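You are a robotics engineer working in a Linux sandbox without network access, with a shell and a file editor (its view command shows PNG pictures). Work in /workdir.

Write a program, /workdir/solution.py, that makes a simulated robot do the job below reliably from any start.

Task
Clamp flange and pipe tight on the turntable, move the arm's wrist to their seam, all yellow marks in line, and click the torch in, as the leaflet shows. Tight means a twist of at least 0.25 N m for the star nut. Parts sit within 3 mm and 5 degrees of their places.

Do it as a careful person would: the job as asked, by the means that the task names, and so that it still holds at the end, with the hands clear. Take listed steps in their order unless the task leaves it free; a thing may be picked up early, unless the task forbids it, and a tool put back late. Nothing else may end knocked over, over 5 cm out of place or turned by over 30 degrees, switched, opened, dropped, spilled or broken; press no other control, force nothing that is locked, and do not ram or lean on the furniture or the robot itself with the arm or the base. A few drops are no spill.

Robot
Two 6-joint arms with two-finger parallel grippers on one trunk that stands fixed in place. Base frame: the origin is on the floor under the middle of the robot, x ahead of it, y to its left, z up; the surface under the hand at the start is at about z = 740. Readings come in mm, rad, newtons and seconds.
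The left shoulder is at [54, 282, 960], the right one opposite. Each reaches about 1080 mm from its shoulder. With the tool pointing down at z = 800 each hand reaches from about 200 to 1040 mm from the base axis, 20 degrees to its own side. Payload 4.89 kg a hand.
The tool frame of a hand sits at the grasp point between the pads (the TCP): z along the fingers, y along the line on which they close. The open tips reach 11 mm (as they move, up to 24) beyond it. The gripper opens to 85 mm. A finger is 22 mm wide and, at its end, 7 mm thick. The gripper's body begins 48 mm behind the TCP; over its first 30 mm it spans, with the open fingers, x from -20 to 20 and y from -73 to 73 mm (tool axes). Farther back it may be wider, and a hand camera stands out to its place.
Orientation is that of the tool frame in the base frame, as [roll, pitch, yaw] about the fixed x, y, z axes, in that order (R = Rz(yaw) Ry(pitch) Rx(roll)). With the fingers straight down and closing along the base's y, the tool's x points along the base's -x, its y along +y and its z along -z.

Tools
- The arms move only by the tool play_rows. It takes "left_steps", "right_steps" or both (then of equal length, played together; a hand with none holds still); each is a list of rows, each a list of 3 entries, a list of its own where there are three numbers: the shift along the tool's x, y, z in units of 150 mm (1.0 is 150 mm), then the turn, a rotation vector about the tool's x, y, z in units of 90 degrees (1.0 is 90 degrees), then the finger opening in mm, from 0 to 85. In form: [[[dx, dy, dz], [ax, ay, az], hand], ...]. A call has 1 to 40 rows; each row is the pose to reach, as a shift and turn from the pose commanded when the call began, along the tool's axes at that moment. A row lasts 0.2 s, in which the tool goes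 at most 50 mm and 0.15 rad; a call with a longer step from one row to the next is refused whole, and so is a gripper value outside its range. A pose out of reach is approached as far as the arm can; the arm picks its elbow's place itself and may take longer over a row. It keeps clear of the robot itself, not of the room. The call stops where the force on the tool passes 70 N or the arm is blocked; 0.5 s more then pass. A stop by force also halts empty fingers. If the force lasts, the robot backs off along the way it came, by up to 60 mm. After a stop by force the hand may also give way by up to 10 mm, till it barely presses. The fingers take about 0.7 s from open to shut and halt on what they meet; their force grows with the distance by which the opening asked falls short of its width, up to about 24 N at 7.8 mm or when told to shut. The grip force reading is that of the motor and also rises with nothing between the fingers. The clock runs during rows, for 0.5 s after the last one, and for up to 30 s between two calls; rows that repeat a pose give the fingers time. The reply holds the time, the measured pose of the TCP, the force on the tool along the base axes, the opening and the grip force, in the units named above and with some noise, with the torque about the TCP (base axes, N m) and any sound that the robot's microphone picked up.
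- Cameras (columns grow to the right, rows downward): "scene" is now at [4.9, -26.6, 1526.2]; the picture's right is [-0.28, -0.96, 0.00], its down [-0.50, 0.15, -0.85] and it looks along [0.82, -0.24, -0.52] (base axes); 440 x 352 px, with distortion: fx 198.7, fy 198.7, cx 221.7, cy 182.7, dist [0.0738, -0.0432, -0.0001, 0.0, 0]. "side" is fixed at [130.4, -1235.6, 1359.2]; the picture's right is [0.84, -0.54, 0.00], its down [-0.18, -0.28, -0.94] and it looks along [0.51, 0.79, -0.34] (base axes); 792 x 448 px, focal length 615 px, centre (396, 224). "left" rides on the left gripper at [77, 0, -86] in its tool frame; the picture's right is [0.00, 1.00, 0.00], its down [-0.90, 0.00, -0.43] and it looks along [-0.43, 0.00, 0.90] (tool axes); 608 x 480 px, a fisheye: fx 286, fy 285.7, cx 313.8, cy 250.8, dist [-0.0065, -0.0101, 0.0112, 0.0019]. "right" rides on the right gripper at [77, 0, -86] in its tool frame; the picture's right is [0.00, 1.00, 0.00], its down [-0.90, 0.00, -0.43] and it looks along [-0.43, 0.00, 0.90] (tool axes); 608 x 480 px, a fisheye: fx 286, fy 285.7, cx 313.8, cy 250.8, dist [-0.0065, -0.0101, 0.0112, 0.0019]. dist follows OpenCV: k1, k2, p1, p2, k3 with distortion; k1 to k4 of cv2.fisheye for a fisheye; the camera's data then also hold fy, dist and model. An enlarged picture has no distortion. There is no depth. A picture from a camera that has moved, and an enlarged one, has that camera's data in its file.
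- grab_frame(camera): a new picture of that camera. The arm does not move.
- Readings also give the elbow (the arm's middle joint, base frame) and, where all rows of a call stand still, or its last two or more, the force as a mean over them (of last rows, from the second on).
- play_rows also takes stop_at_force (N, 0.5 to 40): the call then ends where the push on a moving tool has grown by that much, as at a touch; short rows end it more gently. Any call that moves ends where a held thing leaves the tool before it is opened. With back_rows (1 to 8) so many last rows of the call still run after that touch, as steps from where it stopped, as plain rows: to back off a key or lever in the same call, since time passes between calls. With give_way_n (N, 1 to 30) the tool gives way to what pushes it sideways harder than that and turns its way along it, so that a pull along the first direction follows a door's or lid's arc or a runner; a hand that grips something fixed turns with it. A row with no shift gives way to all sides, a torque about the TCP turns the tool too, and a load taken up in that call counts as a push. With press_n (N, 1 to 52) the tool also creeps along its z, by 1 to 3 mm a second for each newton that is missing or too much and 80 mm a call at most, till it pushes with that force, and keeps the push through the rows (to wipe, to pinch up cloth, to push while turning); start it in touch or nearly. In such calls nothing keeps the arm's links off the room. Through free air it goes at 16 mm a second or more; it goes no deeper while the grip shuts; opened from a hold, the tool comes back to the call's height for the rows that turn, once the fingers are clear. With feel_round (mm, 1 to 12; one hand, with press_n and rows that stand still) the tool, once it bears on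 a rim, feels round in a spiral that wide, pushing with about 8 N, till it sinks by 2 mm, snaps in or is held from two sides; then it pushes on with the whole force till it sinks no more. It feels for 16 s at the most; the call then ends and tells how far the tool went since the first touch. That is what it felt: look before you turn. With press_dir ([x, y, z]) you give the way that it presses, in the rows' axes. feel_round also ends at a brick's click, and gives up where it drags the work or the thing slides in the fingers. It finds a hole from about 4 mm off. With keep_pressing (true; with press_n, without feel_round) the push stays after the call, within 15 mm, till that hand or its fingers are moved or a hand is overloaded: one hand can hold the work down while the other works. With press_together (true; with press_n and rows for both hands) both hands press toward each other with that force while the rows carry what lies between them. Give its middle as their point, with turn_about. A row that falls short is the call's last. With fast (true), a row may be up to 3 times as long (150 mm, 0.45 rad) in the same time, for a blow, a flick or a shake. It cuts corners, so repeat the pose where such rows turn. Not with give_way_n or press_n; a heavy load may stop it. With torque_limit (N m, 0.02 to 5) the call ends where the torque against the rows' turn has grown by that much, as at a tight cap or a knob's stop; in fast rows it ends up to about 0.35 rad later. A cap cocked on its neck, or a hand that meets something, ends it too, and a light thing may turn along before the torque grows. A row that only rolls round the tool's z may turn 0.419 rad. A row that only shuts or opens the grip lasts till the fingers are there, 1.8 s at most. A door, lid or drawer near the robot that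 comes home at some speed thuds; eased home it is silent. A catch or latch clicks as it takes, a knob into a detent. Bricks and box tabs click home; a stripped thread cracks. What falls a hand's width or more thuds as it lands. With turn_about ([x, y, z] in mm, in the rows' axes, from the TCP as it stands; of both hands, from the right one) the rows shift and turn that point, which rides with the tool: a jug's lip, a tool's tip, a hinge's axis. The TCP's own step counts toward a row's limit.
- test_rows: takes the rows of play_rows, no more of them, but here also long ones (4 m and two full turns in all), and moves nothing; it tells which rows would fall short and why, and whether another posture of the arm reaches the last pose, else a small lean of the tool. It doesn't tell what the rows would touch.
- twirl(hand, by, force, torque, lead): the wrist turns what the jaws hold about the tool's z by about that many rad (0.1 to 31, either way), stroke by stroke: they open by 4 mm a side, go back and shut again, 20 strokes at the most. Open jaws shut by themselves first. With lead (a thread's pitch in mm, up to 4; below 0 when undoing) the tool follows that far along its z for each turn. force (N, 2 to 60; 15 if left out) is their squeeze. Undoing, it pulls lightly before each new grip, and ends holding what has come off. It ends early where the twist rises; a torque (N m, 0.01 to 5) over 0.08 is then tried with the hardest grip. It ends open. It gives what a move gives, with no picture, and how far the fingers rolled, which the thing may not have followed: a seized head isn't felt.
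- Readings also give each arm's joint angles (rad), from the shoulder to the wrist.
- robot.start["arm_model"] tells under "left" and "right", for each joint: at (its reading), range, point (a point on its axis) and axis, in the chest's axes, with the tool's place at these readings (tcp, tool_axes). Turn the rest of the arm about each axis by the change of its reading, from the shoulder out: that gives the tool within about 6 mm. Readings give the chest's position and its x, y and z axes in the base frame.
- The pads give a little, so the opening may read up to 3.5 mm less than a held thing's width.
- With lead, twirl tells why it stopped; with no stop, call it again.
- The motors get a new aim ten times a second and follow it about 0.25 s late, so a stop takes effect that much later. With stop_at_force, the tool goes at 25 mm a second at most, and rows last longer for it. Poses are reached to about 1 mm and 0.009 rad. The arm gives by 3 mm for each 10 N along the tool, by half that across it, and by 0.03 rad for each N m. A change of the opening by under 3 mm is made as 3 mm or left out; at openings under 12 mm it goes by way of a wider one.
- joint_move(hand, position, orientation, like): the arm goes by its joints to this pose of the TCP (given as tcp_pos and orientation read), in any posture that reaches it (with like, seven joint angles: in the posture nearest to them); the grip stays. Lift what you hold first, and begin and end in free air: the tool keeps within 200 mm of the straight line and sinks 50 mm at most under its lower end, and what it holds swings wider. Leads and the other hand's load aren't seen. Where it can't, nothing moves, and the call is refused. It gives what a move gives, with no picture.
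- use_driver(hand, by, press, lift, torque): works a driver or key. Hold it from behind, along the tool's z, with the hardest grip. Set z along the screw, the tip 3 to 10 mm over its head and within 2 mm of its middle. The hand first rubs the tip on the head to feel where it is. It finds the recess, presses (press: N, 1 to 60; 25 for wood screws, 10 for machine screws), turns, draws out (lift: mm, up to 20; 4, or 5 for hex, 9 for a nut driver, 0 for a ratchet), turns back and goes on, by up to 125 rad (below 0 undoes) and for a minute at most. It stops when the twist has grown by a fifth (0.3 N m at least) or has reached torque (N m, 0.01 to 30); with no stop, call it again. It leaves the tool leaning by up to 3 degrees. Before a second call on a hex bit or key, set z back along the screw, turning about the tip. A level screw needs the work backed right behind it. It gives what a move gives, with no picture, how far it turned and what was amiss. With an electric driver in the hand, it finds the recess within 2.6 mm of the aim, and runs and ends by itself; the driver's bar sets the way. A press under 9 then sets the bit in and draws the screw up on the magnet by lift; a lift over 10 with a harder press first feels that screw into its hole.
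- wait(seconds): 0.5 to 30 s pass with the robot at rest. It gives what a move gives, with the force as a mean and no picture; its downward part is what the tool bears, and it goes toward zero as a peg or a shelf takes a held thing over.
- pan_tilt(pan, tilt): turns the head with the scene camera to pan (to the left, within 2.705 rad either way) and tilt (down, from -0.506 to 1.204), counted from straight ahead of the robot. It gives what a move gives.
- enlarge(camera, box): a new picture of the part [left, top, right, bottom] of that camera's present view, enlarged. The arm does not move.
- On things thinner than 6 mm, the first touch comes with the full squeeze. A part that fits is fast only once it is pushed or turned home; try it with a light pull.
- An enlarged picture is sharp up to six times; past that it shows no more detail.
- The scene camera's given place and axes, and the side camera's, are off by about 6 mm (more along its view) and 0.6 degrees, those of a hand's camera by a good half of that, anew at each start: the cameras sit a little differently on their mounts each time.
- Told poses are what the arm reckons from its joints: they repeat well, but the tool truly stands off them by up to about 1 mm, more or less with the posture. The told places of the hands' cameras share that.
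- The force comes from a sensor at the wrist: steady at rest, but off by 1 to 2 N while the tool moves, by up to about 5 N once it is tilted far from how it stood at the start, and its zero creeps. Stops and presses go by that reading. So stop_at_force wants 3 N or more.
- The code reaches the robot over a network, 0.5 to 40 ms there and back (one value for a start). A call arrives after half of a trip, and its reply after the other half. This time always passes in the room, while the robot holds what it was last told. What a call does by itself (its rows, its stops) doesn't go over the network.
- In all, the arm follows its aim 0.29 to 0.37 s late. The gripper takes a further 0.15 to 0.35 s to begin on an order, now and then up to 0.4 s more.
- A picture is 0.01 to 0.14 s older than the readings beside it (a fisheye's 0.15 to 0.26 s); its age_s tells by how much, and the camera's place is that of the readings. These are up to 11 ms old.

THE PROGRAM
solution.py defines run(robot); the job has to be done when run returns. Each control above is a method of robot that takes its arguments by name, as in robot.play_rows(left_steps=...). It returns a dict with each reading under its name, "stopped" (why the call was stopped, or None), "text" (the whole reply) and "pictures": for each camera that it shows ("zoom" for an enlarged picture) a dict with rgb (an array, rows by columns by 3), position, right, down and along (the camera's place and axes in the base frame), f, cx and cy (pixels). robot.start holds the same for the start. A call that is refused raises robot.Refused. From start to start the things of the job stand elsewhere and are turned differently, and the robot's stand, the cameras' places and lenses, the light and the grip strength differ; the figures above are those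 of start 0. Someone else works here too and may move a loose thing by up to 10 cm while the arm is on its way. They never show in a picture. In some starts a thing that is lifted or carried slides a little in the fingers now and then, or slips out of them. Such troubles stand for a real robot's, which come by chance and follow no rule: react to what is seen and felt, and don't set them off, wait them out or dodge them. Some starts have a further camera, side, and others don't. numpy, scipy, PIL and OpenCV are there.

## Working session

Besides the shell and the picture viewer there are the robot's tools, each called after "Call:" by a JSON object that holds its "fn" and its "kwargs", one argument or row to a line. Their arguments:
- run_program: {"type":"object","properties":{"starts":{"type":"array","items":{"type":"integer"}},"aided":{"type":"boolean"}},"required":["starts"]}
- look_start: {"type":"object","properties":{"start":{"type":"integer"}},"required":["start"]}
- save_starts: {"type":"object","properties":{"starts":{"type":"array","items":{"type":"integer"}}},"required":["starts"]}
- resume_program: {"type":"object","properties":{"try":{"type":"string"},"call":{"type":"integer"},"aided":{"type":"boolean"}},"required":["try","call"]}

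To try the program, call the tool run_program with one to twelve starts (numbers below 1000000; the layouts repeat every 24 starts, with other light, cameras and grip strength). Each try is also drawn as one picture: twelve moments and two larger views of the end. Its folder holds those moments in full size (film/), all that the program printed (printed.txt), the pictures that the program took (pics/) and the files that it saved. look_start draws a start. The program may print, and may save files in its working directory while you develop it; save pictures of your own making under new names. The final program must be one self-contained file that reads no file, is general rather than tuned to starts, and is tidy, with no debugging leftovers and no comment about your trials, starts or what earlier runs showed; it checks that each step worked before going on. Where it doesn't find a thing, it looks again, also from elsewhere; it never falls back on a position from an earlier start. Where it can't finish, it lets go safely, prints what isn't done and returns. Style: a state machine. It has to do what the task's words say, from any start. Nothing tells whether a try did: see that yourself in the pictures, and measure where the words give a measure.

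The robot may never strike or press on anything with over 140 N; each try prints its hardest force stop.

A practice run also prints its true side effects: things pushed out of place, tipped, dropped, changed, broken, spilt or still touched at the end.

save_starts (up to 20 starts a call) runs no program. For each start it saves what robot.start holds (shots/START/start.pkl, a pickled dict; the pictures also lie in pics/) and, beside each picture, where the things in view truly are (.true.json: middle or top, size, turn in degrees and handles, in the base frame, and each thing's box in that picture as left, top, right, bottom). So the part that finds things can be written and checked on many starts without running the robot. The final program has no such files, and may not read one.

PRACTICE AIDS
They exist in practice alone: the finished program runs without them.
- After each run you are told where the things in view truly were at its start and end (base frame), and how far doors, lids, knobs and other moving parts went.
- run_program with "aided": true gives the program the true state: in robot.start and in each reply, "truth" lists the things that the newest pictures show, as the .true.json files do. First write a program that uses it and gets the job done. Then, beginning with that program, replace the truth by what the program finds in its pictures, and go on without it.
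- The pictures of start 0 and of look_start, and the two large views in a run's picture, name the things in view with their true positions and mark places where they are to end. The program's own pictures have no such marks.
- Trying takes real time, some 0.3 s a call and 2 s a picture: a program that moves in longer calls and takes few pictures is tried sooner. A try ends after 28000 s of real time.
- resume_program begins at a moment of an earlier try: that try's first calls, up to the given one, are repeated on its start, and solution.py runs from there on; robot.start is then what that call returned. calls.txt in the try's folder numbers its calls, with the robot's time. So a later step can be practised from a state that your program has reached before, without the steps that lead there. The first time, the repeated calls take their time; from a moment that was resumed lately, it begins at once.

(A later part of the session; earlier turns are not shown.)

```bash
cd /workdir && ls runs | tail -20 && cat dev/brief.sh && bash dev/brief.sh 018_start17 | head -150
```

```text
017_start12
017_start14
017_start15
017_start16
017_start2
017_start6
017_start7
017_start9
018_start15
018_start17
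018_start18
018_start19
018_start24
018_start27
018_start28
018_start32
018_start33
018_start36
018_start37
018_start39
# brief.sh run-dir [pattern to start from]
awk -v p="${2:-.}" '$0~p{f=1} f' runs/$1/log.txt | grep -v "view " | sed -E 's/np.float32//g; s/; the commanded.*//; s/ T \[[^]]*\]//; s/stopped in row ([0-9]+) \([a-z]+ hand\):/STOP\1/; s/the force on the tool changed by as much as was asked//' | cut -c1-170
  0    0.0 r [ 528.  -274.   374.5] z [-0.0, 0.0, -1.0] q6 1 F [0. 0. 0.] op 85.3 
  0    0.0 l [533.  172.6 403. ] z [0.0, -0.0, -1.0] q6 -13 F [0. 0. 0.] op 85.3 
== survey None call 0
  1    2.3 l [500.3 449.9 380.2] z [-0.0, -0.0, -1.0] q6 0 F [ 0.1 -0.3  0. ] op 85.3 
  2    4.0 r [ 649.9 -420.1  400.4] z [0.34, -0.0, -0.94] q6 -0 F [-0.7 -0.2 -0.5] op 85.3 
  3    5.0 r [ 649.8 -420.3  400.2] z [0.34, -0.0, -0.94] q6 -0 F [-0.7  0.2 -0.6] op 85.3 
identify torch stand [1.28] [ 869.9 -556.5  740. ] [ 0. -0.  1.]
  6   12.6 r [ 764.8 -151.4  269.6] z [0.32, 0.12, -0.94] q6 -60 F [-0.4 -0.6 -0.3] op 85.3 
  7   13.6 r [ 764.9 -151.9  269.6] z [0.32, 0.12, -0.94] q6 -60 F [-0.5 -0.6 -0.4] op 85.3 
 10   16.2 r [ 764.8 -151.8  269.7] z [0.32, 0.12, -0.94] q6 0 F [-0.8 -0.6 -0.4] op 85.3 
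 11   17.3 r [ 764.9 -151.7  269.7] z [0.32, 0.12, -0.94] q6 0 F [-0.8 -0.5 -0.4] op 85.3 
 14   20.1 r [ 764.8 -151.7  269.9] z [0.32, 0.12, -0.94] q6 60 F [-0.7 -0.2 -0.2] op 85.3 
 15   21.1 r [ 764.7 -151.6  269.9] z [0.32, 0.12, -0.94] q6 60 F [-0.6 -0.2 -0.3] op 85.3 
calibrated right [-1.29, 1.53, -3.52, 0.09, -0.1, -0.04] [919.77, -340.13, 739.68] [1.0, 0.0012, 0.0]
 18   25.0 r [ 499.4 -449.1  380.5] z [0.0, 0.0, -1.0] q6 -0 F [-0.4 -0.4 -0.3] op 85.3 
 19   27.3 l [638.9 139.4 389.8] z [0.34, 0.01, -0.94] q6 -15 F [0.7 0.5 0.3] op 85.3 
 20   28.3 l [639.  139.5 389.8] z [0.34, 0.0, -0.94] q6 -15 F [0.3 0.7 0.2] op 85.3 
 22   30.5 l [771.7 -96.7 269.2] z [0.27, -0.2, -0.94] q6 -60 F [0.6 0.3 0.2] op 85.3 
 23   31.5 l [772.  -96.6 268.8] z [0.28, -0.2, -0.94] q6 -60 F [0.5 0.6 0.6] op 85.3 
 26   34.1 l [772.1 -96.4 268.8] z [0.28, -0.2, -0.94] q6 -0 F [0.1 0.3 0.5] op 85.3 
 27   35.1 l [772.  -96.4 269. ] z [0.28, -0.2, -0.94] q6 -0 F [0.3 0.4 0.4] op 85.3 
 30   37.7 l [772.1 -96.5 269. ] z [0.27, -0.2, -0.94] q6 60 F [0.7 0.4 0.5] op 85.3 
 31   38.8 l [772.2 -96.3 269. ] z [0.27, -0.2, -0.94] q6 60 F [0.5 0.4 0.5] op 85.3 
calibrated left [-3.12, -0.77, -3.6, 0.09, 0.09, -0.36] [919.33, -340.47, 739.66] [1.0, -0.0002, 0.0]
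== take_stock None call 33
 34   44.3 l [500.7 449.8 380. ] z [0.0, 0.0, -1.0] q6 0 F [ 0.5 -0.7  0.3] op 85.3 
 35   46.9 r [ 639.1 -100.   389.5] z [0.34, -0.0, -0.94] q6 19 F [-1.  -0.8 -1. ] op 85.3 
 36   47.9 r [ 639.  -100.2  389.5] z [0.34, -0.0, -0.94] q6 19 F [-0.5 -0.7 -0.5] op 85.3 
identify mandrel [1.32, 0.82, 0.5] [877.7  28.7 740. ] [ 0. -0.  1.]
identify flange [1.1, 0.59] [816.4 172.  740. ] [-0. -0.  1.]
identify pipe [1.48, 0.51] [ 668.4 -206.5  740. ] [-0. -0.  1.]
identify washer [1.31, 0.74] [774.5  10.5 740. ] [-0. -0.  1.]
identify star nut [1.28, 0.68, 0.73, 0.73] [925.1 205.6 740. ] [0. 0. 1.]
== next_step None call 42
== approach mandrel call 42
 43   53.3 r [873.9  27.1  98.3] z [0.41, 0.1, -0.91] q6 6 F [-1.  -0.1 -0.5] op 49.3 
 44   54.4 r [873.9  27.1  97.9] z [0.41, 0.11, -0.91] q6 6 F [-1.1 -0.3 -0.4] op 49.3 
identify mandrel [1.35, 0.76, 0.57] [877.5  27.8 740. ] [ 0. -0.  1.]
 46   55.7 r [873.7  26.   97.9] z [0.41, 0.11, -0.91] q6 6 F [-0.7 -0.3 -0.2] op 49.3 
== pick mandrel call 46
 47   58.8 r [874.1  26.1  37.8] z [0.41, 0.11, -0.91] q6 6 F [-1.1 -0.3 -0.1] op 49.3 
 48   60.3 r [874.1  26.1  37.9] z [0.41, 0.11, -0.91] q6 6 F [-1.1 -0.3  0.2] op 26.4 
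 49   61.8 r [873.8  26.1  97.5] z [0.41, 0.11, -0.91] q6 6 F [-0.8 -0.3 -3.3] op 26.4 
== thread mandrel call 49
 50   65.2 r [ 815.8 -132.5  216.1] z [0.42, 0.07, -0.91] q6 1 F [-1.2 -0.4 -3. ] op 26.4 
 51   66.2 r [ 815.9 -132.3  215.7] z [0.42, 0.07, -0.91] q6 1 F [-1.3 -0.2 -2.6] op 26.4 
load mandrel [1.38, 1.34, 1.34, 1.02, 1.32, 0.85, 0.89] moved [-0.1 -1.1  0. ] [-0.1  0.   0. ] mate [ 0.1 -0.3  0. ]
 53   68.4 r [ 815.7 -131.2  210.2] z [0.42, 0.07, -0.91] q6 2 F [-0.7 -0.1 -2.5] op 26.4 
 54   73.1 r [ 816.  -130.8  111.8] z [0.42, 0.07, -0.91] q6 2 F [-0.8 -0.3 -2.5] op 26.4 
thread: above seat 7.4 short 7.5 side [0.3 0. ]
 55   74.4 r [ 816.  -130.8  111.8] z [0.42, 0.07, -0.91] q6 2 F [-0.7 -0.2 -1.1] op 42.9 
 56   76.1 r [ 815.5 -131.1  215.8] z [0.42, 0.07, -0.91] q6 2 F [-0.9 -0.2 -1.2] op 42.9 
== check_seat mandrel call 56
 57   77.1 r [ 815.6 -131.1  215.9] z [0.42, 0.07, -0.91] q6 2 F [-0.9 -0.1 -1.2] op 42.9 
at seat mandrel 1.3 [0.2 0.1 0.5] [0.002, -0.003, 1.0]
== next_step mandrel call 58
== approach flange call 58
 59   80.4 r [813.3 169.3  84.2] z [0.37, 0.21, -0.91] q6 0 F [-1.  -0.8 -0.3] op 80.0 
 60   81.4 r [813.3 169.5  84.3] z [0.37, 0.21, -0.91] q6 0 F [-1.1 -0.6 -0.4] op 80.0 
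identify flange [1.24, 0.41] [816.6 171.1 740. ] [-0. -0.  1.]
 62   82.7 r [813.3 168.5  84.4] z [0.37, 0.21, -0.91] q6 -0 F [-0.9  0.  -0.3] op 80.0 
== pick flange call 62
 63   85.8 r [813.3 168.4  24.7] z [0.37, 0.21, -0.91] q6 -0 F [-0.9 -0.5 -0.3] op 80.0 
 64   87.9 r [813.1 168.6  26.2] z [0.37, 0.21, -0.91] q6 -0 F [-1.4 -0.2  1.8] op 0.0 
!! mishap the fingers didn't close on the flange
== recover flange call 64
 65   89.2 r [812.9 168.9  26.4] z [0.37, 0.21, -0.9] q6 -0 F [-1.4  0.7  3.7] op 19.7 
 66   91.5 r [799.  160.2  60.5] z [0.37, 0.21, -0.91] q6 -0 F [-1.1  0.1 -0.5] op 20.0 
== next_step flange call 66
== find flange call 66
 67   94.2 r [ 639.4 -101.   389.7] z [0.34, 0.0, -0.94] q6 19 F [-1.4 -0.6 -1.3] op 85.3 
 68   95.2 r [ 639.4 -100.9  389.9] z [0.34, 0.0, -0.94] q6 18 F [-0.5 -0.2 -1.1] op 85.3 
identify flange [1.14, 0.61] [871.7 130.6 740. ] [-0. -0.  1.]
== approach flange call 70
 71  108.5 r [868.3 127.9  83.7] z [0.37, 0.2, -0.91] q6 -4 F [-1.   0.3 -0.2] op 80.3 
 72  109.5 r [868.3 128.3  84. ] z [0.37, 0.21, -0.91] q6 -4 F [-1.  -0.3  0.1] op 80.3 
identify flange [1.25, 0.41] [871.5 129.5 740. ] [ 0. -0.  1.]
 74  110.8 r [868.4 127.4  83.9] z [0.37, 0.21, -0.91] q6 -4 F [-0.9 -0.2 -0.4] op 80.3 
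== pick flange call 74
 75  113.9 r [868.4 127.3  24.2] z [0.37, 0.21, -0.91] q6 -4 F [-0.4 -0.3  0.1] op 80.3 
 76  115.8 r [868.3 127.1  24.2] z [0.37, 0.21, -0.91] q6 -4 F [-0.7 -0.3  0.1] op 56.8 
 77  117.1 r [868.1 127.   84.2] z [0.37, 0.21, -0.91] q6 -4 F [-1.2 -0.6 -0.5] op 46.4 STOP4 the held thing left the tool
!! mishap the flange slipped out
== recover flange call 77
 78  119.0 r [868.3 127.1  84.1] z [0.37, 0.21, -0.91] q6 -4 F [-0.8 -0.2 -0.6] op 66.4 
 79  121.3 r [853.3 118.6 120. ] z [0.37, 0.21, -0.91] q6 -4 F [-0.3 -0.4 -0.6] op 66.4 
== next_step flange call 79
== find flange call 79
 80  125.6 r [ 499.5 -449.2  379.7] z [0.0, 0.0, -1.0] q6 -0 F [0.5 0.3 0.3] op 66.4 
 81  128.0 l [638.3 138.9 388.8] z [0.34, 0.0, -0.94] q6 -15 F [0.5 0.1 0.4] op 85.3 
 82  129.0 l [638.3 139.  388.8] z [0.34, 0.0, -0.94] q6 -15 F [0.2 0.3 0.4] op 85.3 
identify flange [1.05, 0.65] [870.9 128.  740. ] [ 0. -0.  1.]
== approach flange call 84
 85  142.4 l [500.3 449.6 380.7] z [0.0, -0.0, -1.0] q6 0 F [ 0.1 -0.4  0.1] op 85.3 
 86  146.7 r [866.4 125.5  84.3] z [0.36, 0.21, -0.91] q6 -4 F [-1.6 -0.9  0.3] op 80.3 
 87  147.7 r [867.3 126.   84.6] z [0.37, 0.21, -0.91] q6 -4 F [-1.3 -0.6 -0.5] op 80.3 
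identify flange [1.28, 0.3] [872.6 127.9 740. ] [-0. -0.  1.]
 89  149.1 r [869.5 125.9  84.9] z [0.37, 0.21, -0.91] q6 -4 F [-1.5 -0.4  0.3] op 80.3 
== pick flange call 89
 90  152.1 r [869.  125.8  24.4] z [0.37, 0.21, -0.91] q6 -4 F [-1.1 -0.3  0.4] op 80.3 
 91  154.3 r [868.9 125.8  24.5] z [0.36, 0.21, -0.91] q6 -4 F [-1.1 -0.3  0.7] op 56.8 
 92  155.8 r [869.3 126.   84. ] z [0.36, 0.21, -0.91] q6 -4 F [-1.2 -0.7 -2.4] op 56.8 
== thread flange call 92
 93  159.4 r [ 815.2 -131.1  202. ] z [0.42, 0.07, -0.91] q6 2 F [-0.6  0.  -1.8] op 56.8 
 94  160.4 r [ 815.3 -131.1  202. ] z [0.42, 0.07, -0.91] q6 2 F [-0.7 -0.1 -1.8] op 56.8 
load flange [1.37, 0.86, 1.35, 0.81, 1.31, 0.74, 0.64] moved [ 0.5 -0.5 -0.3] [-0.1  0.   0. ] mate [ 0.3 -0.2  0.1]
 96  162.6 r [ 815.9 -130.4  196.5] z [0.42, 0.07, -0.91] q6 2 F [-0.9  0.2 -2.3] op 56.8 
 97  166.9 r [ 815.9 -130.5  112. ] z [0.42, 0.07, -0.91] q6 2 F [-1.   0.3 -1.8] op 56.8 
thread: above seat 13.0 short 12.5 side [-0.2  0. ]
 98  168.2 r [ 815.9 -130.5  111.9] z [0.42, 0.07, -0.91] q6 2 F [-1.   0.1 -1. ] op 74.5 
 99  169.7 r [ 816.  -130.6  202.3] z [0.42, 0.07, -0.91] q6 2 F [-1.1 -0.5 -1. ] op 74.5 
== check_seat flange call 99
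100  170.7 r [ 816.  -130.6  202.2] z [0.42, 0.07, -0.91] q6 2 F [-0.9 -0.5 -1.1] op 74.5 
at seat flange 1.27 [0.  0.  0.6] [0.002, -0.001, 1.0]
== next_step flange call 101
== approach pipe call 101
102  172.7 r [ 666.  -207.1  103.5] z [0.21, 0.06, -0.98] q6 -8 F [-1.  -0.3  0. ] op 56.3 
103  173.7 r [ 666.1 -207.   103.4] z [0.2, 0.05, -0.98] q6 -8 F [-0.6 -0.2  0.1] op 56.3 
identify pipe [1.47, 0.69] [ 668.3 -207.   740. ] [-0. -0.  1.]
105  175.0 r [ 666.1 -208.   103.2] z [0.2, 0.06, -0.98] q6 -8 F [-0.5 -0.3  0.5] op 56.3 
== pick pipe call 105
106  178.1 r [ 666.3 -207.8   43.1] z [0.2, 0.06, -0.98] q6 -8 F [-0.4 -0.1  0.5] op 56.3 
107  180.2 r [ 666.2 -207.9   43.1] z [0.2, 0.06, -0.98] q6 -8 F [-0.3 -0.6  0.2] op 33.6 
108  181.7 r [ 666. -208.  103.] z [0.2, 0.06, -0.98] q6 -8 F [ 0.  -0.2 -1.8] op 33.6 
== thread pipe call 108
109  184.5 r [ 817.4 -131.   221.2] z [0.21, 0.04, -0.98] q6 1 F [-0.7 -0.1 -1. ] op 33.6 
110  185.5 r [ 817.4 -131.1  221.1] z [0.21, 0.04, -0.98] q6 1 F [-0.6 -0.2 -1. ] op 33.6 
load pipe [1.44, 1.11, 1.4, 0.87, 0.94, 0.82, 0.8] moved [-0.5 -0.7  0.7] [-0.1  0.5  0. ] mate [ 0.4 -0.1  0.1]
112  187.9 r [ 816.5 -130.2  216.2] z [0.21, 0.04, -0.98] q6 1 F [-0.3 -0.3 -0.7] op 33.6 
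113  192.2 r [ 817.2 -130.3  130.3] z [0.21, 0.04, -0.98] q6 1 F [-0.6 -1.2  4.3] op 33.6 
thread: above seat -0.1 short 0 side [0.5 0. ]
114  194.0 r [ 817.2 -130.4  130.2] z [0.21, 0.04, -0.98] q6 1 F [-0.2 -0.5 -0. ] op 49.6 
115  195.4 r [ 815.7 -130.4  218.5] z [0.21, 0.04, -0.98] q6 1 F [-0.5  0.5 -0.7] op 49.6 
== check_seat pipe call 115
116  196.5 r [ 816.1 -130.5  218.8] z [0.21, 0.04, -0.98] q6 1 F [-0.5 -0.1 -0.9] op 49.6 
at seat pipe 1.43 [0.4 0.1 0.2] [-0.003, -0.003, 1.0]
== next_step pipe call 117
== approach washer call 117
118  198.8 r [772.4  10.1  87.1] z [0.2, 0.05, -0.98] q6 7 F [-0.4 -0.3 -0.2] op 61.5 
119  199.8 r [772.5   9.9  87. ] z [0.2, 0.05, -0.98] q6 7 F [-0.1 -0.1  0.3] op 61.5 
identify washer [1.36, 0.79] [774.6   9.9 740. ] [-0. -0.  1.]
121  201.2 r [772.5   9.9  87. ] z [0.2, 0.05, -0.98] q6 7 F [-0.2  0.1  0.3] op 61.5 
== pick washer call 121
122  204.2 r [772.7   9.5  26.9] z [0.2, 0.05, -0.98] q6 7 F [-0.3  0.1 -0.2] op 61.5 
123  206.4 r [772.7   9.4  26.9] z [0.2, 0.05, -0.98] q6 7 F [-0.4 -0.1  0.1] op 39.7 
124  207.9 r [772.4   9.3  86.7] z [0.2, 0.05, -0.98] q6 7 F [-0.4 -0.3 -1.1] op 39.7 
== thread washer call 124
125  210.7 r [ 817.7 -130.6  205.5] z [0.21, 0.03, -0.98] q6 1 F [-0.6 -0.2 -1.3] op 39.7 
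126  211.7 r [ 817.7 -130.6  205.4] z [0.21, 0.03, -0.98] q6 1 F [-0.8 -0.2 -1.4] op 39.7 
load washer [1.3, 1.27, 1.27, 0.76, 1.25, 0.66, 0.7] moved [ 0.1 -0.2 -0.1] [-0.2  0.1  0. ] mate [0.1 0.1 0.1]
```

```bash
cd /workdir && wc -l src/* && cat src/g_job.py
```

```text
  246 src/a_geometry.py
  174 src/b_models.py
  188 src/c_vision.py
  238 src/d_scene.py
  166 src/e_hand.py
  272 src/f_planning.py
  393 src/g_job.py
 1677 total
# ---------------------------------------------------------------------------- the job

NUT_TORQUE = 0.4        # N m
THREAD_PITCH = 1.5
JOINT_SLACK = 1.5       # how far from its mark a joint may be seen to stand
MOST_ATTEMPTS = 14      # at any one step


class Job:
    """The state machine. Each state is a method that returns the next one, or None at the end."""

    def __init__(self, robot):
        self.robot = robot
        self.right, self.left = Hand(robot, "right"), Hand(robot, "left")
        self.scene = self.planner = None
        self.step = None            # the thing or joint that is being worked on
        self.grasp = self.place = None
        self.attempts, self.searches = collections.Counter(), collections.Counter()
        self.fastened = set()       # the nut once it is tight, the torch once it has clicked

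    def run(self):
        state = self.survey
        while state:
            note("==", state.__name__, self.step and self.step.name, state)
            try:
                state = state()
            except (Mishap, self.robot.Refused) as mishap:
                note("!! mishap", mishap)
                self.attempts[self.step] += 1
                if state == self.finish:
                    break
                state = self.recover if self.scene and self.attempts[self.step] <= MOST_ATTEMPTS else self.finish
        if undone := self.undone():
            print("Not done:", ", ".join(step.name for step in undone))

    def undone(self):
        """The leaflet's steps that are still to do, in their order."""
        steps = [*PARTS, WRIST, FOREARM, UPPER_ARM, TORCH]
        if not self.scene:
            return steps
        return [step for step in steps if not (abs(self.scene.rig.angles[step.index] - step.goal) < JOINT_SLACK
                                               if step in JOINTS else step in self.scene.fitted)]

    # helpers

    def park(self, hand):
        goal = hand.leaning(on_bench([500, -450 * hand.inward], 380), 0)
        if length(hand.aim.p - goal.p) > 20:
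            hand.travel(*(self.planner.route(hand, goal) if self.planner else [goal]))

    def go(self, hand, goal, grip=None):
        """Takes the hand to the goal by a free route, with the other hand out of the way."""
        self.park(self.left if hand is self.right else self.right)
        hand.grip = hand.grip if grip is None else grip
        hand.travel(*self.planner.route(hand, goal), step=30 if hand.load else 45)

    def lookout(self, x, y, height=390, lean=20):
        """A pose from which a hand's camera overlooks the bench ahead of that point of the rig."""
        return Pose(on_bench(self.scene.rig.base.at([x, y, 0]), height), turn(Y, -lean) @ DOWN)

    def overlook(self, hand, x, y):
        self.go(hand, self.lookout(x, y), grip=85)
        return hand.look()

    @staticmethod
    def shut_on(hand, width, name):
        hand.set_fingers(0)
        if abs(hand.opening - width) > 5:
            raise Mishap(f"the fingers didn't close on the {name}")

    def lift(self, hand):
        """Lifts the load off the bench, or draws it off the stud or out of the socket."""
        thing = hand.load.thing
        gap, axis = self.scene.gap(thing, hand.aim @ hand.load.pose), self.scene.seat(thing).z
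        if gap < way_out(thing) - 2:
            hand.travel(self.planner.withdrawn(hand.aim, hand.load, way_out(thing) - gap), step=10, stop_at_force=20)
        elif hand.aim.p[2] < BENCH + HOVER + 20:
            hand.travel(hand.aim.shifted(HOVER * Z), step=20)

    def line_up(self, mate):
        """Holds the load on the axis of its seat. Gives the tool's seated pose and how far short to stop."""
        hand, load = self.right, self.right.load
        seat, out = self.scene.seat(load.thing), way_out(load.thing)
        for _ in range(4):
            if not (delivery := self.planner.delivery(load)):
                raise Mishap(f"the {load.thing.name} can't be fitted in this grip")
            self.go(hand, self.planner.withdrawn(delivery[0], load, out))
            before = load.pose
            view = hand.look_at((hand.pose @ before).at(load.thing.middle - 6 * Z), load.thing.radius + 18)
            offset = self.scene.measure_load(view, load, mate)
            if length(load.pose.p - before.p) < 4 and angle_between(load.pose.z, before.z) < 5:
                break
        held = hand.pose @ load.pose
        seated = hand.pose.turned(swing(held.z, seat.z), held.p).shifted(seat.p + offset - held.p)
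        hand.travel(*(self.planner.withdrawn(seated, load, out + k) for k in (4, -6)), step=10)
        return seated, delivery[1]

    def look_at_arm(self):
        """Reads the joints from where the hand is, and from a better place unless they stand as expected."""
        hand, rig = self.right, self.scene.rig
        middle = (rig.socket.p + rig.fore.at(200 * Z)) / 2
        if length(hand.aim.p - middle) < 220:
            if np.array_equal(self.scene.read_joints(hand.look_at(middle, 110)), rig.angles):
                return
        for y in (60, 180, -100):
            self.go(hand, self.lookout(-260, y, height=300, lean=25), grip=85)
            if (angles := self.scene.read_joints(hand.look_at(middle, 130))) is not None:
                self.scene.rig = Rig(rig.base, angles)
                return
        raise Mishap("the teaching arm isn't to be seen")

    def sight_in(self, hand, overview, rig_doubt):
        """Calibrates the hand's camera by the overview and three views of the turntable. Gives the rig as seen."""
        rig, views = self.scene.rig, [overview]
        ways = [hand.leaning(rig.stud.at(270 * Z), lean).z for lean in (20, 30, 40, 50)]
        for roll in (-60, 0, 60):
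            poses = [hand.rolled(rig.stud.at(110 * Z) - 170 * z, z, roll) for z in ways]
            if pose := next((pose for pose in poses if hand.links(pose) is not None), None):
                self.go(hand, pose)
                views += [hand.look(), hand.look_at(rig.stud.at(100 * Z), 85)]
        rig = calibrate(hand, views[:1] + views[1::2], rig, rig_doubt)
        rig = calibrate(hand, views, rig, rig_doubt / 3)
        note("calibrated", hand.side, hand.mount.round(2).tolist(), rig.base.p.round(2).tolist(), rig.base.x.round(4).tolist())
        return rig

    # states: finding things

    def survey(self):
        """Finds the rig and the torch stand, and how the hands' cameras sit on their mounts."""
        right, left = self.right, self.left
        self.park(left)
        for y in (-420, -150, -620, 50):
            right.travel(right.leaning(on_bench([650, y], 400), 20), grip=85)
            view = right.look()
            right.white = view.white = wood_colour(view)
            if rig := find_rig(view):
                break
        else:
            return self.finish
        self.scene = Scene(rig)
        self.planner = Planner(self.scene, right, left)
        self.scene.search(right, view, STAND)
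        self.scene.rig = self.sight_in(right, view, rig_doubt=8)
        view = self.overlook(left, -280, 480)
        left.white = wood_colour(view)
        self.sight_in(left, view, rig_doubt=2)
        return self.take_stock

    def take_stock(self):
        """Finds the leaflet and the parts."""
        for hand, y in ((self.right, 240), (self.left, 480)):
            view = self.overlook(hand, -280, y)
            if not self.scene.leaflet:
                self.scene.find_leaflet(view)
            for part in PARTS:
                if part not in self.scene.loose:
                    self.scene.search(hand, view, part)
            if self.scene.leaflet and all(part in self.scene.loose for part in PARTS):
                break
        return self.next_step

    def next_step(self):
        if not (undone := self.undone()):
            return self.finish
        step = self.step = undone[0]
        self.attempts[step] += 1
        if self.attempts[step] > MOST_ATTEMPTS:
            return self.finish
        if step in JOINTS:
            return self.turn_joint
        if step not in self.scene.loose:
            return self.find
        gap = self.scene.gap(step, self.scene.loose[step])
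        if step is NUT and gap < 15:
            return self.regrip_nut
        if step is TORCH and gap < 4:
            return self.check_seat if TORCH in self.fastened else self.click_in
        return self.approach

    def find(self):
        """Looks for the thing from one place after another, and at last at its seat."""
        thing, right, left = self.step, self.right, self.left
        lookouts = [(right, -280, 240), (left, -280, 480), (right, -280, -120), (right, -170, 60), (right, -170, -260)]
        if thing is TORCH:
            lookouts = [lookouts[k] for k in (2, 4, 3, 0, 1)]
        first = self.searches[thing] % len(lookouts)
        self.searches[thing] += 1
        for hand, x, y in lookouts[first:] + lookouts[:first]:
            view = self.overlook(hand, x, y)
            if thing is TORCH and STAND in self.scene.loose:
                self.scene.inspect(hand, STAND, self.scene.loose[STAND])
            if self.scene.search(hand, view, thing, thorough=True):
                return self.approach
        self.attempts[thing] += 3
        return self.check_seat

    # states: taking things

    def approach(self):
        """Brings a hand over the thing and makes sure that it still lies there."""
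        thing, looked = self.step, None
        for _ in range(5):
            self.grasp, self.place = self.planner.final_grasp(thing, self.scene.loose[thing]), None
            if not self.grasp:
                self.grasp, self.place = self.planner.transfer(thing)
            hand, hover = self.grasp.hand, self.grasp.pose.shifted(HOVER * Z)
            if looked is hand and length(hover.p - hand.aim.p) < 12 and angle_of(hover.R.T @ hand.aim.R) < 16:
                hand.travel(hover, grip=self.grasp.opening)
                return self.pick
            self.go(hand, hover, grip=self.grasp.opening)
            expected, looked = self.scene.loose.pop(thing), hand
            if self.scene.gap(thing, expected) < np.inf:
                found = self.scene.find_at_seat(hand.look_at(expected.at(thing.middle), thing.radius + 22), thing)
            else:
                found = self.scene.inspect(hand, thing, expected) or self.scene.search(hand, hand.look(), thing)
            if not found:
                break
        return self.next_step

    def pick(self):
        grasp, thing = self.grasp, self.step
        hand = grasp.hand
        self.scene.loose.pop(thing)
        hand.move(grasp.pose, step=10, stop_at_force=6)
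        if length(hand.pose.p - grasp.pose.p) > 4:
            raise Mishap(f"the fingers met something on their way to the {thing.name}")
        grasp.load.pose = hand.pose.inverse() @ grasp.pose @ grasp.load.pose
        self.shut_on(hand, grasp.load.width, thing.name)
        hand.load = grasp.load
        self.lift(hand)
        return self.set_down if self.place else self.insert if thing is TORCH else self.thread

    def set_down(self):
        """Sets the thing down where the right hand can take it anew."""
        hand = self.grasp.hand
        load = hand.load
        self.go(hand, self.place.shifted(HOVER * Z))
        hand.travel(self.place.shifted(22 * Z), step=20)
        hand.move(self.place.shifted(-4 * Z), step=4, stop_at_force=4)
        self.scene.loose[load.thing] = (self.place @ load.pose).shifted((hand.pose.p - self.place.p) * [1, 1, 0])
        hand.set_fingers(min(load.width + 18, 85))
        hand.travel(self.place.shifted(HOVER * Z), step=25)
        return self.next_step

    # states: the turntable

    def thread(self):
        """Slides the part down the stud onto its seat."""
        hand, part, load = self.right, self.step, self.right.load
        mate = placed([TURNTABLE], self.scene.rig.stud) + self.scene.stack()
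        for attempt in range(4):
            seated, short = self.line_up(mate)
            rest = STUD_TOP - 4.5 - part.seat if part is NUT else short
            bottom = self.planner.withdrawn(seated, load, short or rest - 3)
            hand.move(bottom, step=5, stop_at_force=9)
            if attempt and hand.pose.p[2] - seated.p[2] > rest + 3:
                hand.move(hand.aim, rest=2, press_n=10, feel_round=3, press_dir=(hand.aim.R.T @ -Z).tolist())
                hand.move(bottom.shifted((hand.aim.p - bottom.p) * [1, 1, 0]), step=5, stop_at_force=9)
            note("thread: above seat", round(hand.pose.p[2] - seated.p[2], 1), "short", short, "side", (hand.pose.p - seated.p)[:2])
            if hand.pose.p[2] - seated.p[2] < rest + 3:
                if part is NUT:
                    return self.tighten
                hand.set_fingers(min(part.width + 16, 85))
                hand.travel(seated.shifted(way_out(part) * Z), step=25)
                return self.check_seat
            self.lift(hand)
        raise Mishap(f"the {part.name} doesn't go onto the stud")

    def regrip_nut(self):
        """Brings the open fingers round the nut that sits on the stud."""
        hand, nut = self.right, self.scene.loose[NUT]
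        tool = hand.rolled(gripping(nut, *NUT.grips[0], NUT.width).p, -Z)
        self.go(hand, hand.eased(tool.shifted(40 * Z), nut.p), grip=62)
        if hand.move(hand.eased(tool, nut.p), step=10, stop_at_force=6):
            raise Mishap("the fingers met something on their way to the star nut")
        return self.tighten

    def tighten(self):
        hand = self.right
        hand.load = None
        for _ in range(4):
            hand.read(self.robot.twirl(hand=hand.side, by=25, force=20, torque=NUT_TORQUE, lead=THREAD_PITCH))
            note(hand.reply["text"])
            hand.aim, hand.grip = hand.pose, round(hand.opening)
            if hand.reply["stopped"]:
                self.fastened.add(NUT)
                break
        hand.travel(hand.eased(hand.aim.shifted(45 * Z), hand.aim.p), step=25)
        return self.check_seat

    def check_seat(self):
        """Sees whether the thing is home."""
        hand, thing = self.right, self.step
        seat = self.scene.seat(thing)
        lookout = hand.leaning(on_bench(seat.p, 265 if thing is TORCH else 215), 20)
        if length(hand.aim.p - lookout.p) > 70 or hand.opening < 40:
            self.go(hand, lookout, grip=85)
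        if self.scene.find_at_seat(hand.look_at(seat.at(thing.middle), thing.radius + 30), thing):
            home = self.scene.gap(thing, self.scene.loose[thing]) < (4 if thing is TORCH else 2.5)
            if home and (thing in self.fastened or thing not in (NUT, TORCH)):
                del self.scene.loose[thing]
                self.scene.fitted.append(thing)
        if thing is TORCH:
            self.look_at_arm()
        return self.next_step

    # states: the teaching arm

    def turn_joint(self):
        """Turns the joint by its knob until it clicks in at its mark."""
        hand, joint = self.right, self.step
        tool, start = self.planner.knob_path(joint), self.scene.rig.angles[joint.index]
        way = np.sign(joint.goal - start)
        self.go(hand, tool(start).shifted(-HOVER * tool(start).z), grip=joint.width + 22)
        if hand.move(tool(start), step=10, stop_at_force=8):
            raise Mishap(f"the fingers met something on their way to the {joint.name}'s knob")
        self.shut_on(hand, joint.width, "knob")
        if len(angles := np.arange(start, joint.goal - 5 * way, 3 * way)) > 1:
            hand.follow([tool(angle) for angle in angles[1:]], stop_at_force=30)
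        for beyond in np.arange(4) + joint.lag:
            hand.move(tool(joint.goal + way * beyond), step=3, rest=1, stop_at_force=30)
            if hand.heard("click"):
                break
        self.scene.rig = self.scene.rig.bent(joint, joint.goal)
        hand.move(tool(joint.goal), step=3)
        hand.set_fingers(joint.width + 22)
        hand.travel(tool(joint.goal).shifted(-HOVER * hand.aim.z), step=25)
        self.look_at_arm()
        return self.next_step

    def insert(self):
        """Slides the torch into the socket as far as it goes freely."""
        hand, load, socket = self.right, self.right.load, self.scene.rig.socket
        for _ in range(3):
            seated, _ = self.line_up(placed([SOCKET], socket))
            hand.move(seated, step=5, stop_at_force=7)
            note("insert: gap", self.scene.gap(TORCH, hand.pose @ load.pose))
            if self.scene.gap(TORCH, hand.pose @ load.pose) < 5:
                hand.set_fingers(load.width + 16)
                self.scene.loose[TORCH] = self.scene.seat(TORCH)
                hand.travel(hand.aim.shifted(-HOVER * hand.aim.z), step=25)
                return self.check_seat
            self.lift(hand)
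        raise Mishap("the torch doesn't go into the socket")

    def click_in(self):
        """Pushes on the torch's collar until it snaps home."""
        hand, tool = self.right, self.planner.press_pose()
        self.go(hand, tool.shifted(30 * Z), grip=0)
        hand.move(tool.shifted(-4 * Z), step=3, stop_at_force=4)
        for force in range(24, 41, 4):
            hand.move(hand.aim, rest=4, press_n=force)
            if hand.heard("snap"):
                self.fastened.add(TORCH)
                break
        hand.move(hand.aim.shifted(50 * Z), step=10)
        return self.check_seat

    # states: trouble, and the end

    def recover(self):
        """Frees the hands after a mishap."""
        for hand in (self.right, self.left):
            if load := hand.load:
                self.lift(hand)
                places = (self.planner.placement(hand, load, tilt, hand.aim.p) for tilt in load.thing.rests)
                self.place = next(filter(None, places), None)
                return self.set_down if self.place else self.finish
            if hand.aim.p[2] < BENCH + 300:
                hand.set_fingers(max(hand.grip, min(hand.opening + 20, 85)))
                hand.move(hand.aim.shifted(-40 * hand.aim.z), step=15, stop_at_force=15)
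        if not self.step:
            return self.survey
        if self.step in JOINTS:
            self.look_at_arm()
            return self.next_step
        pose = self.scene.loose.get(self.step)
        if pose and self.scene.gap(self.step, pose) == np.inf:
            del self.scene.loose[self.step]
        return self.check_seat if length(self.right.aim.p - self.scene.seat(self.step).p) < 200 else self.next_step

    def finish(self):
        """Lowers whatever is still held until it stands on something, and takes the hands clear."""
        for hand in (self.right, self.left):
            if load := hand.load:
                hand.move(hand.aim.shifted((BENCH - hand.aim.p[2]) * Z), step=5, stop_at_force=5)
                hand.set_fingers(min(load.width + 18, 85))
                hand.travel(hand.aim.shifted(HOVER * Z), step=25)
            self.park(hand)


def run(robot):
    Job(robot).run()
```

```bash
cd /workdir && bash dev/brief.sh 018_start17 "approach star nut" | head -190
```

```text
== approach star nut call 133
134  223.8 r [ 501.2 -450.6  380.3] z [-0.0, 0.0, -1.0] q6 -0 F [ 0.1  0.3 -0.1] op 56.0 
135  227.1 l [924.6 204.5  89.7] z [-0.0, 0.0, -1.0] q6 -8 F [ 0.4 -0.6  0.2] op 62.3 
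136  228.2 l [925.1 204.9  88.8] z [0.0, 0.0, -1.0] q6 -8 F [ 0.  -0.7  0.1] op 62.3 
identify star nut [1.01, 0.69, 0.6, 0.6] [924.6 203.9 740. ] [0. 0. 1.]
138  229.9 l [924.9 203.4  89.2] z [0.0, 0.0, -1.0] q6 -9 F [-0.1 -0.4  0.2] op 62.3 
== pick star nut call 138
139  233.0 l [924.1 203.   28.6] z [-0.0, 0.0, -1.0] q6 -9 F [ 0.  -0.5  0.3] op 62.3 
140  235.2 l [924.1 203.1  28.7] z [0.0, 0.0, -1.0] q6 -9 F [ 0.  -0.6  0.4] op 38.0 
141  236.7 l [924.  203.2  88.5] z [-0.0, 0.0, -1.0] q6 -9 F [ 0.2 -0.4 -0.6] op 38.0 
== set_down star nut call 141
142  238.8 l [778.6  64.7  88.1] z [-0.0, 0.01, -1.0] q6 13 F [ 0.4 -0.4 -0.3] op 38.0 
143  239.9 l [778.2  64.4  50.1] z [0.0, 0.01, -1.0] q6 13 F [ 0.1 -0.5  0.3] op 38.0 
144  242.1 l [778.4  64.4  28.7] z [0.0, 0.01, -1.0] q6 13 F [ 0.3 -0.8  1.2] op 38.0 STOP7 
145  243.4 l [778.4  64.4  28.7] z [0.0, 0.01, -1.0] q6 13 F [ 0.2 -0.7  0.6] op 58.0 
146  244.7 l [779.3  65.   89.1] z [0.0, -0.0, -1.0] q6 13 F [ 0.1 -0.6 -0.2] op 58.0 
== next_step star nut call 146
== approach star nut call 146
147  248.2 l [500.7 451.7 378.8] z [0.0, -0.01, -1.0] q6 1 F [-0.2 -0.4 -0.1] op 58.0 
148  252.2 r [775.3  65.6  89.4] z [-0.01, -0.01, -1.0] q6 9 F [-0.4 -0.3 -0.3] op 62.1 
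149  253.2 r [775.2  65.5  89.4] z [-0.0, -0.0, -1.0] q6 9 F [-0.2 -0.5 -0.3] op 62.1 
identify star nut [1.18, 0.73, 0.73, 0.7] [779.2  64.6 740. ] [0. 0. 1.]
151  255.0 r [779.4  64.8  89.2] z [0.0, 0.0, -1.0] q6 10 F [ 0.  -0.4 -0.8] op 62.1 
== pick star nut call 151
152  258.1 r [779.8  64.9  29.6] z [0.0, 0.0, -1.0] q6 10 F [-0.1 -0.3  0.5] op 62.1 
153  260.3 r [779.8  64.9  29.7] z [0.0, 0.0, -1.0] q6 10 F [-0.2 -0.5  0.4] op 39.7 
154  261.8 r [780.   65.   89.6] z [0.0, 0.0, -1.0] q6 10 F [ 0.2  0.  -0.6] op 39.7 
== thread star nut call 154
155  263.7 r [805.7 -60.3 186.1] z [0.0, 0.0, -1.0] q6 5 F [ 0.1  0.  -0.3] op 0.0 heard: thud STOP6 the held thing left the tool
!! mishap the star nut slipped out
== recover star nut call 155
156  265.2 r [805.8 -60.2 186.1] z [0.0, 0.0, -1.0] q6 5 F [ 0.1  0.3 -0.4] op 20.0 
157  267.5 r [805.7 -60.2 226.2] z [0.01, 0.0, -1.0] q6 5 F [ 0.1 -0.1 -0.4] op 20.0 
== check_seat star nut call 157
158  269.5 r [ 819.4 -130.6  215. ] z [0.32, 0.13, -0.94] q6 -0 F [-0.5 -0.4 -0.2] op 84.7 
159  270.5 r [ 819.4 -130.6  214.9] z [0.32, 0.13, -0.94] q6 -0 F [-0.6 -0.2 -0.2] op 84.7 
at seat star nut 0.22 [-0.1  0.2  7. ] [-0.002, -0.0, 1.0]
== next_step star nut call 160
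== find star nut call 160
161  272.7 r [ 639.4 -101.   389.8] z [0.34, 0.0, -0.94] q6 19 F [-0.6 -0.5 -0.1] op 84.7 
162  273.7 r [ 639.3 -101.   389.9] z [0.34, 0.0, -0.94] q6 18 F [-0.3 -0.6 -0.8] op 84.7 
identify star nut [0.79, 0.74, 0.65, 0.63] [759.2 -15.4 740. ] [ 0. -0.  1.]
165  278.0 r [ 500.6 -450.3  379.5] z [0.0, 0.0, -1.0] q6 -0 F [-0.2  0.   0. ] op 84.7 
166  281.2 l [639.5 141.6 390.4] z [0.34, -0.01, -0.94] q6 -15 F [ 0.2 -0.2  0.4] op 84.7 
167  282.2 l [639.5 141.7 390.5] z [0.34, -0.01, -0.94] q6 -15 F [ 0.2 -0.2  0.5] op 84.7 
identify star nut [0.79, 0.7, 0.63, 0.61] [758.4 -16.1 740. ] [-0. -0.  1.]
170  287.1 l [501.6 451.7 379.1] z [-0.01, -0.01, -1.0] q6 0 F [ 0.1 -1.   0.3] op 84.7 
171  289.0 r [ 640.2 -460.3  389.7] z [0.34, -0.0, -0.94] q6 -19 F [-0.5 -0.5 -0.5] op 84.7 
172  290.0 r [ 640.  -460.3  389.8] z [0.34, -0.0, -0.94] q6 -19 F [-1.  -0.4 -1. ] op 84.7 
identify star nut [0.67, 0.82, 0.73, 0.68] [775.4 -14.6 751.6] [-0.8 -0.3  0.5]
175  293.4 r [ 749.5 -279.8  390.1] z [0.34, 0.0, -0.94] q6 0 F [-0.5 -1.1 -0.9] op 84.7 
176  294.4 r [ 749.8 -280.2  389.9] z [0.34, 0.0, -0.94] q6 0 F [-0.7 -1.2 -1. ] op 84.7 
identify star nut [0.79, 0.73, 0.73, 0.67] [759.9 -16.3 740. ] [-0. -0.  1.]
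179  298.2 r [ 750.5 -601.   390. ] z [0.34, 0.0, -0.94] q6 -28 F [-0.5 -0.3 -1.2] op 84.7 
180  299.2 r [ 750.6 -600.9  389.9] z [0.34, 0.0, -0.94] q6 -28 F [-0.8 -0.1 -1. ] op 84.7 
== check_seat star nut call 181
182  302.9 r [ 819.6 -129.9  215.6] z [0.32, 0.12, -0.94] q6 0 F [-0.4 -0.8 -0.3] op 84.7 
183  303.9 r [ 819.6 -130.   215.5] z [0.32, 0.12, -0.94] q6 0 F [-0.5 -0.9 -0.1] op 84.7 
at seat star nut 0.25 [ 0.  -0.1  6. ] [0.009, -0.001, 1.0]
== next_step star nut call 184
== find star nut call 184
185  307.5 r [ 499.6 -449.9  379.2] z [0.01, 0.0, -1.0] q6 -0 F [ 0.4  0.  -0.3] op 84.7 
186  310.7 l [638.5 140.1 389.6] z [0.34, 0.0, -0.94] q6 -15 F [ 0.4 -0.2  0.2] op 84.7 
187  311.8 l [638.5 140.1 389.6] z [0.34, 0.0, -0.94] q6 -15 F [ 0.4 -0.3  0.4] op 84.7 
identify star nut [0.79, 0.68, 0.64, 0.62] [758.4 -16.4 740. ] [-0. -0.  1.]
190  316.7 l [499.7 450.5 379.6] z [0.0, 0.0, -1.0] q6 0 F [ 0.5 -1.   0.4] op 84.7 
191  318.4 r [ 640.3 -460.4  390.1] z [0.34, -0.0, -0.94] q6 -19 F [-0.8 -0.3 -1.6] op 84.7 
192  319.4 r [ 640.2 -460.4  390.1] z [0.35, -0.0, -0.94] q6 -19 F [-0.8 -0.5 -1.1] op 84.7 
identify star nut [0.75, 0.69, 0.72, 0.69] [761.2 -12.7 740. ] [-0.  0.  1.]
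195  322.9 r [ 749.8 -280.6  390.3] z [0.34, 0.0, -0.94] q6 0 F [-1.1 -0.1 -0.4] op 84.7 
196  323.9 r [ 749.9 -280.4  390.1] z [0.34, 0.0, -0.94] q6 0 F [-0.8 -0.1 -0.6] op 84.7 
identify star nut [0.76, 0.73, 0.75, 0.6] [760.3 -15.4 740. ] [0. 0. 1.]
199  327.9 r [ 750.1 -600.3  390.3] z [0.34, 0.0, -0.94] q6 -27 F [-0.4 -0.4 -0.9] op 84.7 
200  329.0 r [ 750.2 -600.3  390.2] z [0.34, -0.0, -0.94] q6 -27 F [-0.8  0.1 -1.1] op 84.7 
202  332.2 r [ 639.2 -100.   389.9] z [0.35, -0.0, -0.94] q6 19 F [-1.  -0.8 -0.7] op 84.7 
203  333.2 r [ 639.3 -100.5  390. ] z [0.35, 0.0, -0.94] q6 18 F [-0.7 -0.7 -0.9] op 84.7 
identify star nut [0.78, 0.72, 0.68, 0.62] [759.3 -15.3 740. ] [ 0. -0.  1.]
== check_seat star nut call 205
206  336.9 r [ 819.9 -130.2  215.3] z [0.32, 0.12, -0.94] q6 -0 F [-0.9 -0.6 -0.1] op 84.7 
207  337.9 r [ 819.9 -130.3  215.3] z [0.32, 0.12, -0.94] q6 -0 F [-0.7 -0.4 -0.2] op 84.7 
at seat star nut 0.21 [-0.1  0.2  7.3] [-0.007, -0.002, 1.0]
== next_step star nut call 208
== find star nut call 208
209  340.9 r [ 639.9 -461.1  390.3] z [0.35, 0.0, -0.94] q6 -19 F [-0.4 -0.3 -1.2] op 84.7 
210  341.9 r [ 640.1 -460.7  390.3] z [0.34, -0.0, -0.94] q6 -19 F [-0.6 -0.  -1.2] op 84.7 
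identify star nut [0.73, 0.77, 0.68, 0.67] [774.9 -14.5 751.1] [-0.8 -0.4  0.5]
213  345.3 r [ 750.4 -279.6  390.3] z [0.34, -0.0, -0.94] q6 1 F [-1.  -0.2 -0.9] op 84.7 
214  346.3 r [ 750.4 -280.   390.3] z [0.34, -0.0, -0.94] q6 1 F [-1.  -0.3 -0.8] op 84.7 
identify star nut [0.74, 0.7, 0.75, 0.69] [767.    0.8 761. ] [-0.2 -1.  -0. ]
217  350.0 r [ 750.3 -600.5  390.3] z [0.34, 0.01, -0.94] q6 -28 F [-0.7 -0.4 -0.6] op 84.7 
218  351.1 r [ 750.4 -600.3  390.3] z [0.34, 0.0, -0.94] q6 -27 F [-0.5 -0.2 -0.8] op 84.7 
220  354.4 r [ 639.3 -100.   390.2] z [0.34, 0.0, -0.94] q6 19 F [-0.3 -0.8 -0.9] op 84.7 
221  355.5 r [ 639.6 -100.6  390.2] z [0.34, 0.0, -0.94] q6 19 F [-0.6 -0.9 -0.8] op 84.7 
identify star nut [0.79, 0.74, 0.63, 0.66] [759.4 -15.2 740. ] [ 0. -0.  1.]
224  359.8 r [ 500.1 -450.3  380. ] z [0.01, 0.01, -1.0] q6 -0 F [0.2 0.1 0.3] op 84.7 
225  362.1 l [639.1 139.6 390.2] z [0.35, 0.01, -0.94] q6 -15 F [0.3 0.  0.6] op 84.7 
226  363.1 l [639.3 139.5 390.2] z [0.35, 0.0, -0.94] q6 -15 F [0.3 0.1 0.5] op 84.7 
identify star nut [0.79, 0.72, 0.61, 0.61] [758.8 -16.1 740. ] [-0. -0.  1.]
== check_seat star nut call 228
229  367.2 l [499.8 450.  379.8] z [0.0, -0.0, -1.0] q6 0 F [ 0.1 -0.9  0. ] op 84.7 
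230  370.3 r [ 819.7 -129.9  214.8] z [0.32, 0.13, -0.94] q6 -0 F [-1.  -0.6 -1.2] op 84.7 
231  371.3 r [ 819.8 -130.3  215.2] z [0.32, 0.13, -0.94] q6 -0 F [-1.  -0.5 -0.9] op 84.7 
at seat star nut 0.23 [-0.1  0.2  7.1] [-0.002, -0.002, 1.0]
== next_step star nut call 232
== finish star nut call 232
233  374.9 r [ 500.7 -449.6  380.1] z [0.01, 0.0, -1.0] q6 -0 F [ 0.2 -0.4 -0.1] op 84.7 
>> Not done: star nut, wrist, forearm, upper arm, torch
```

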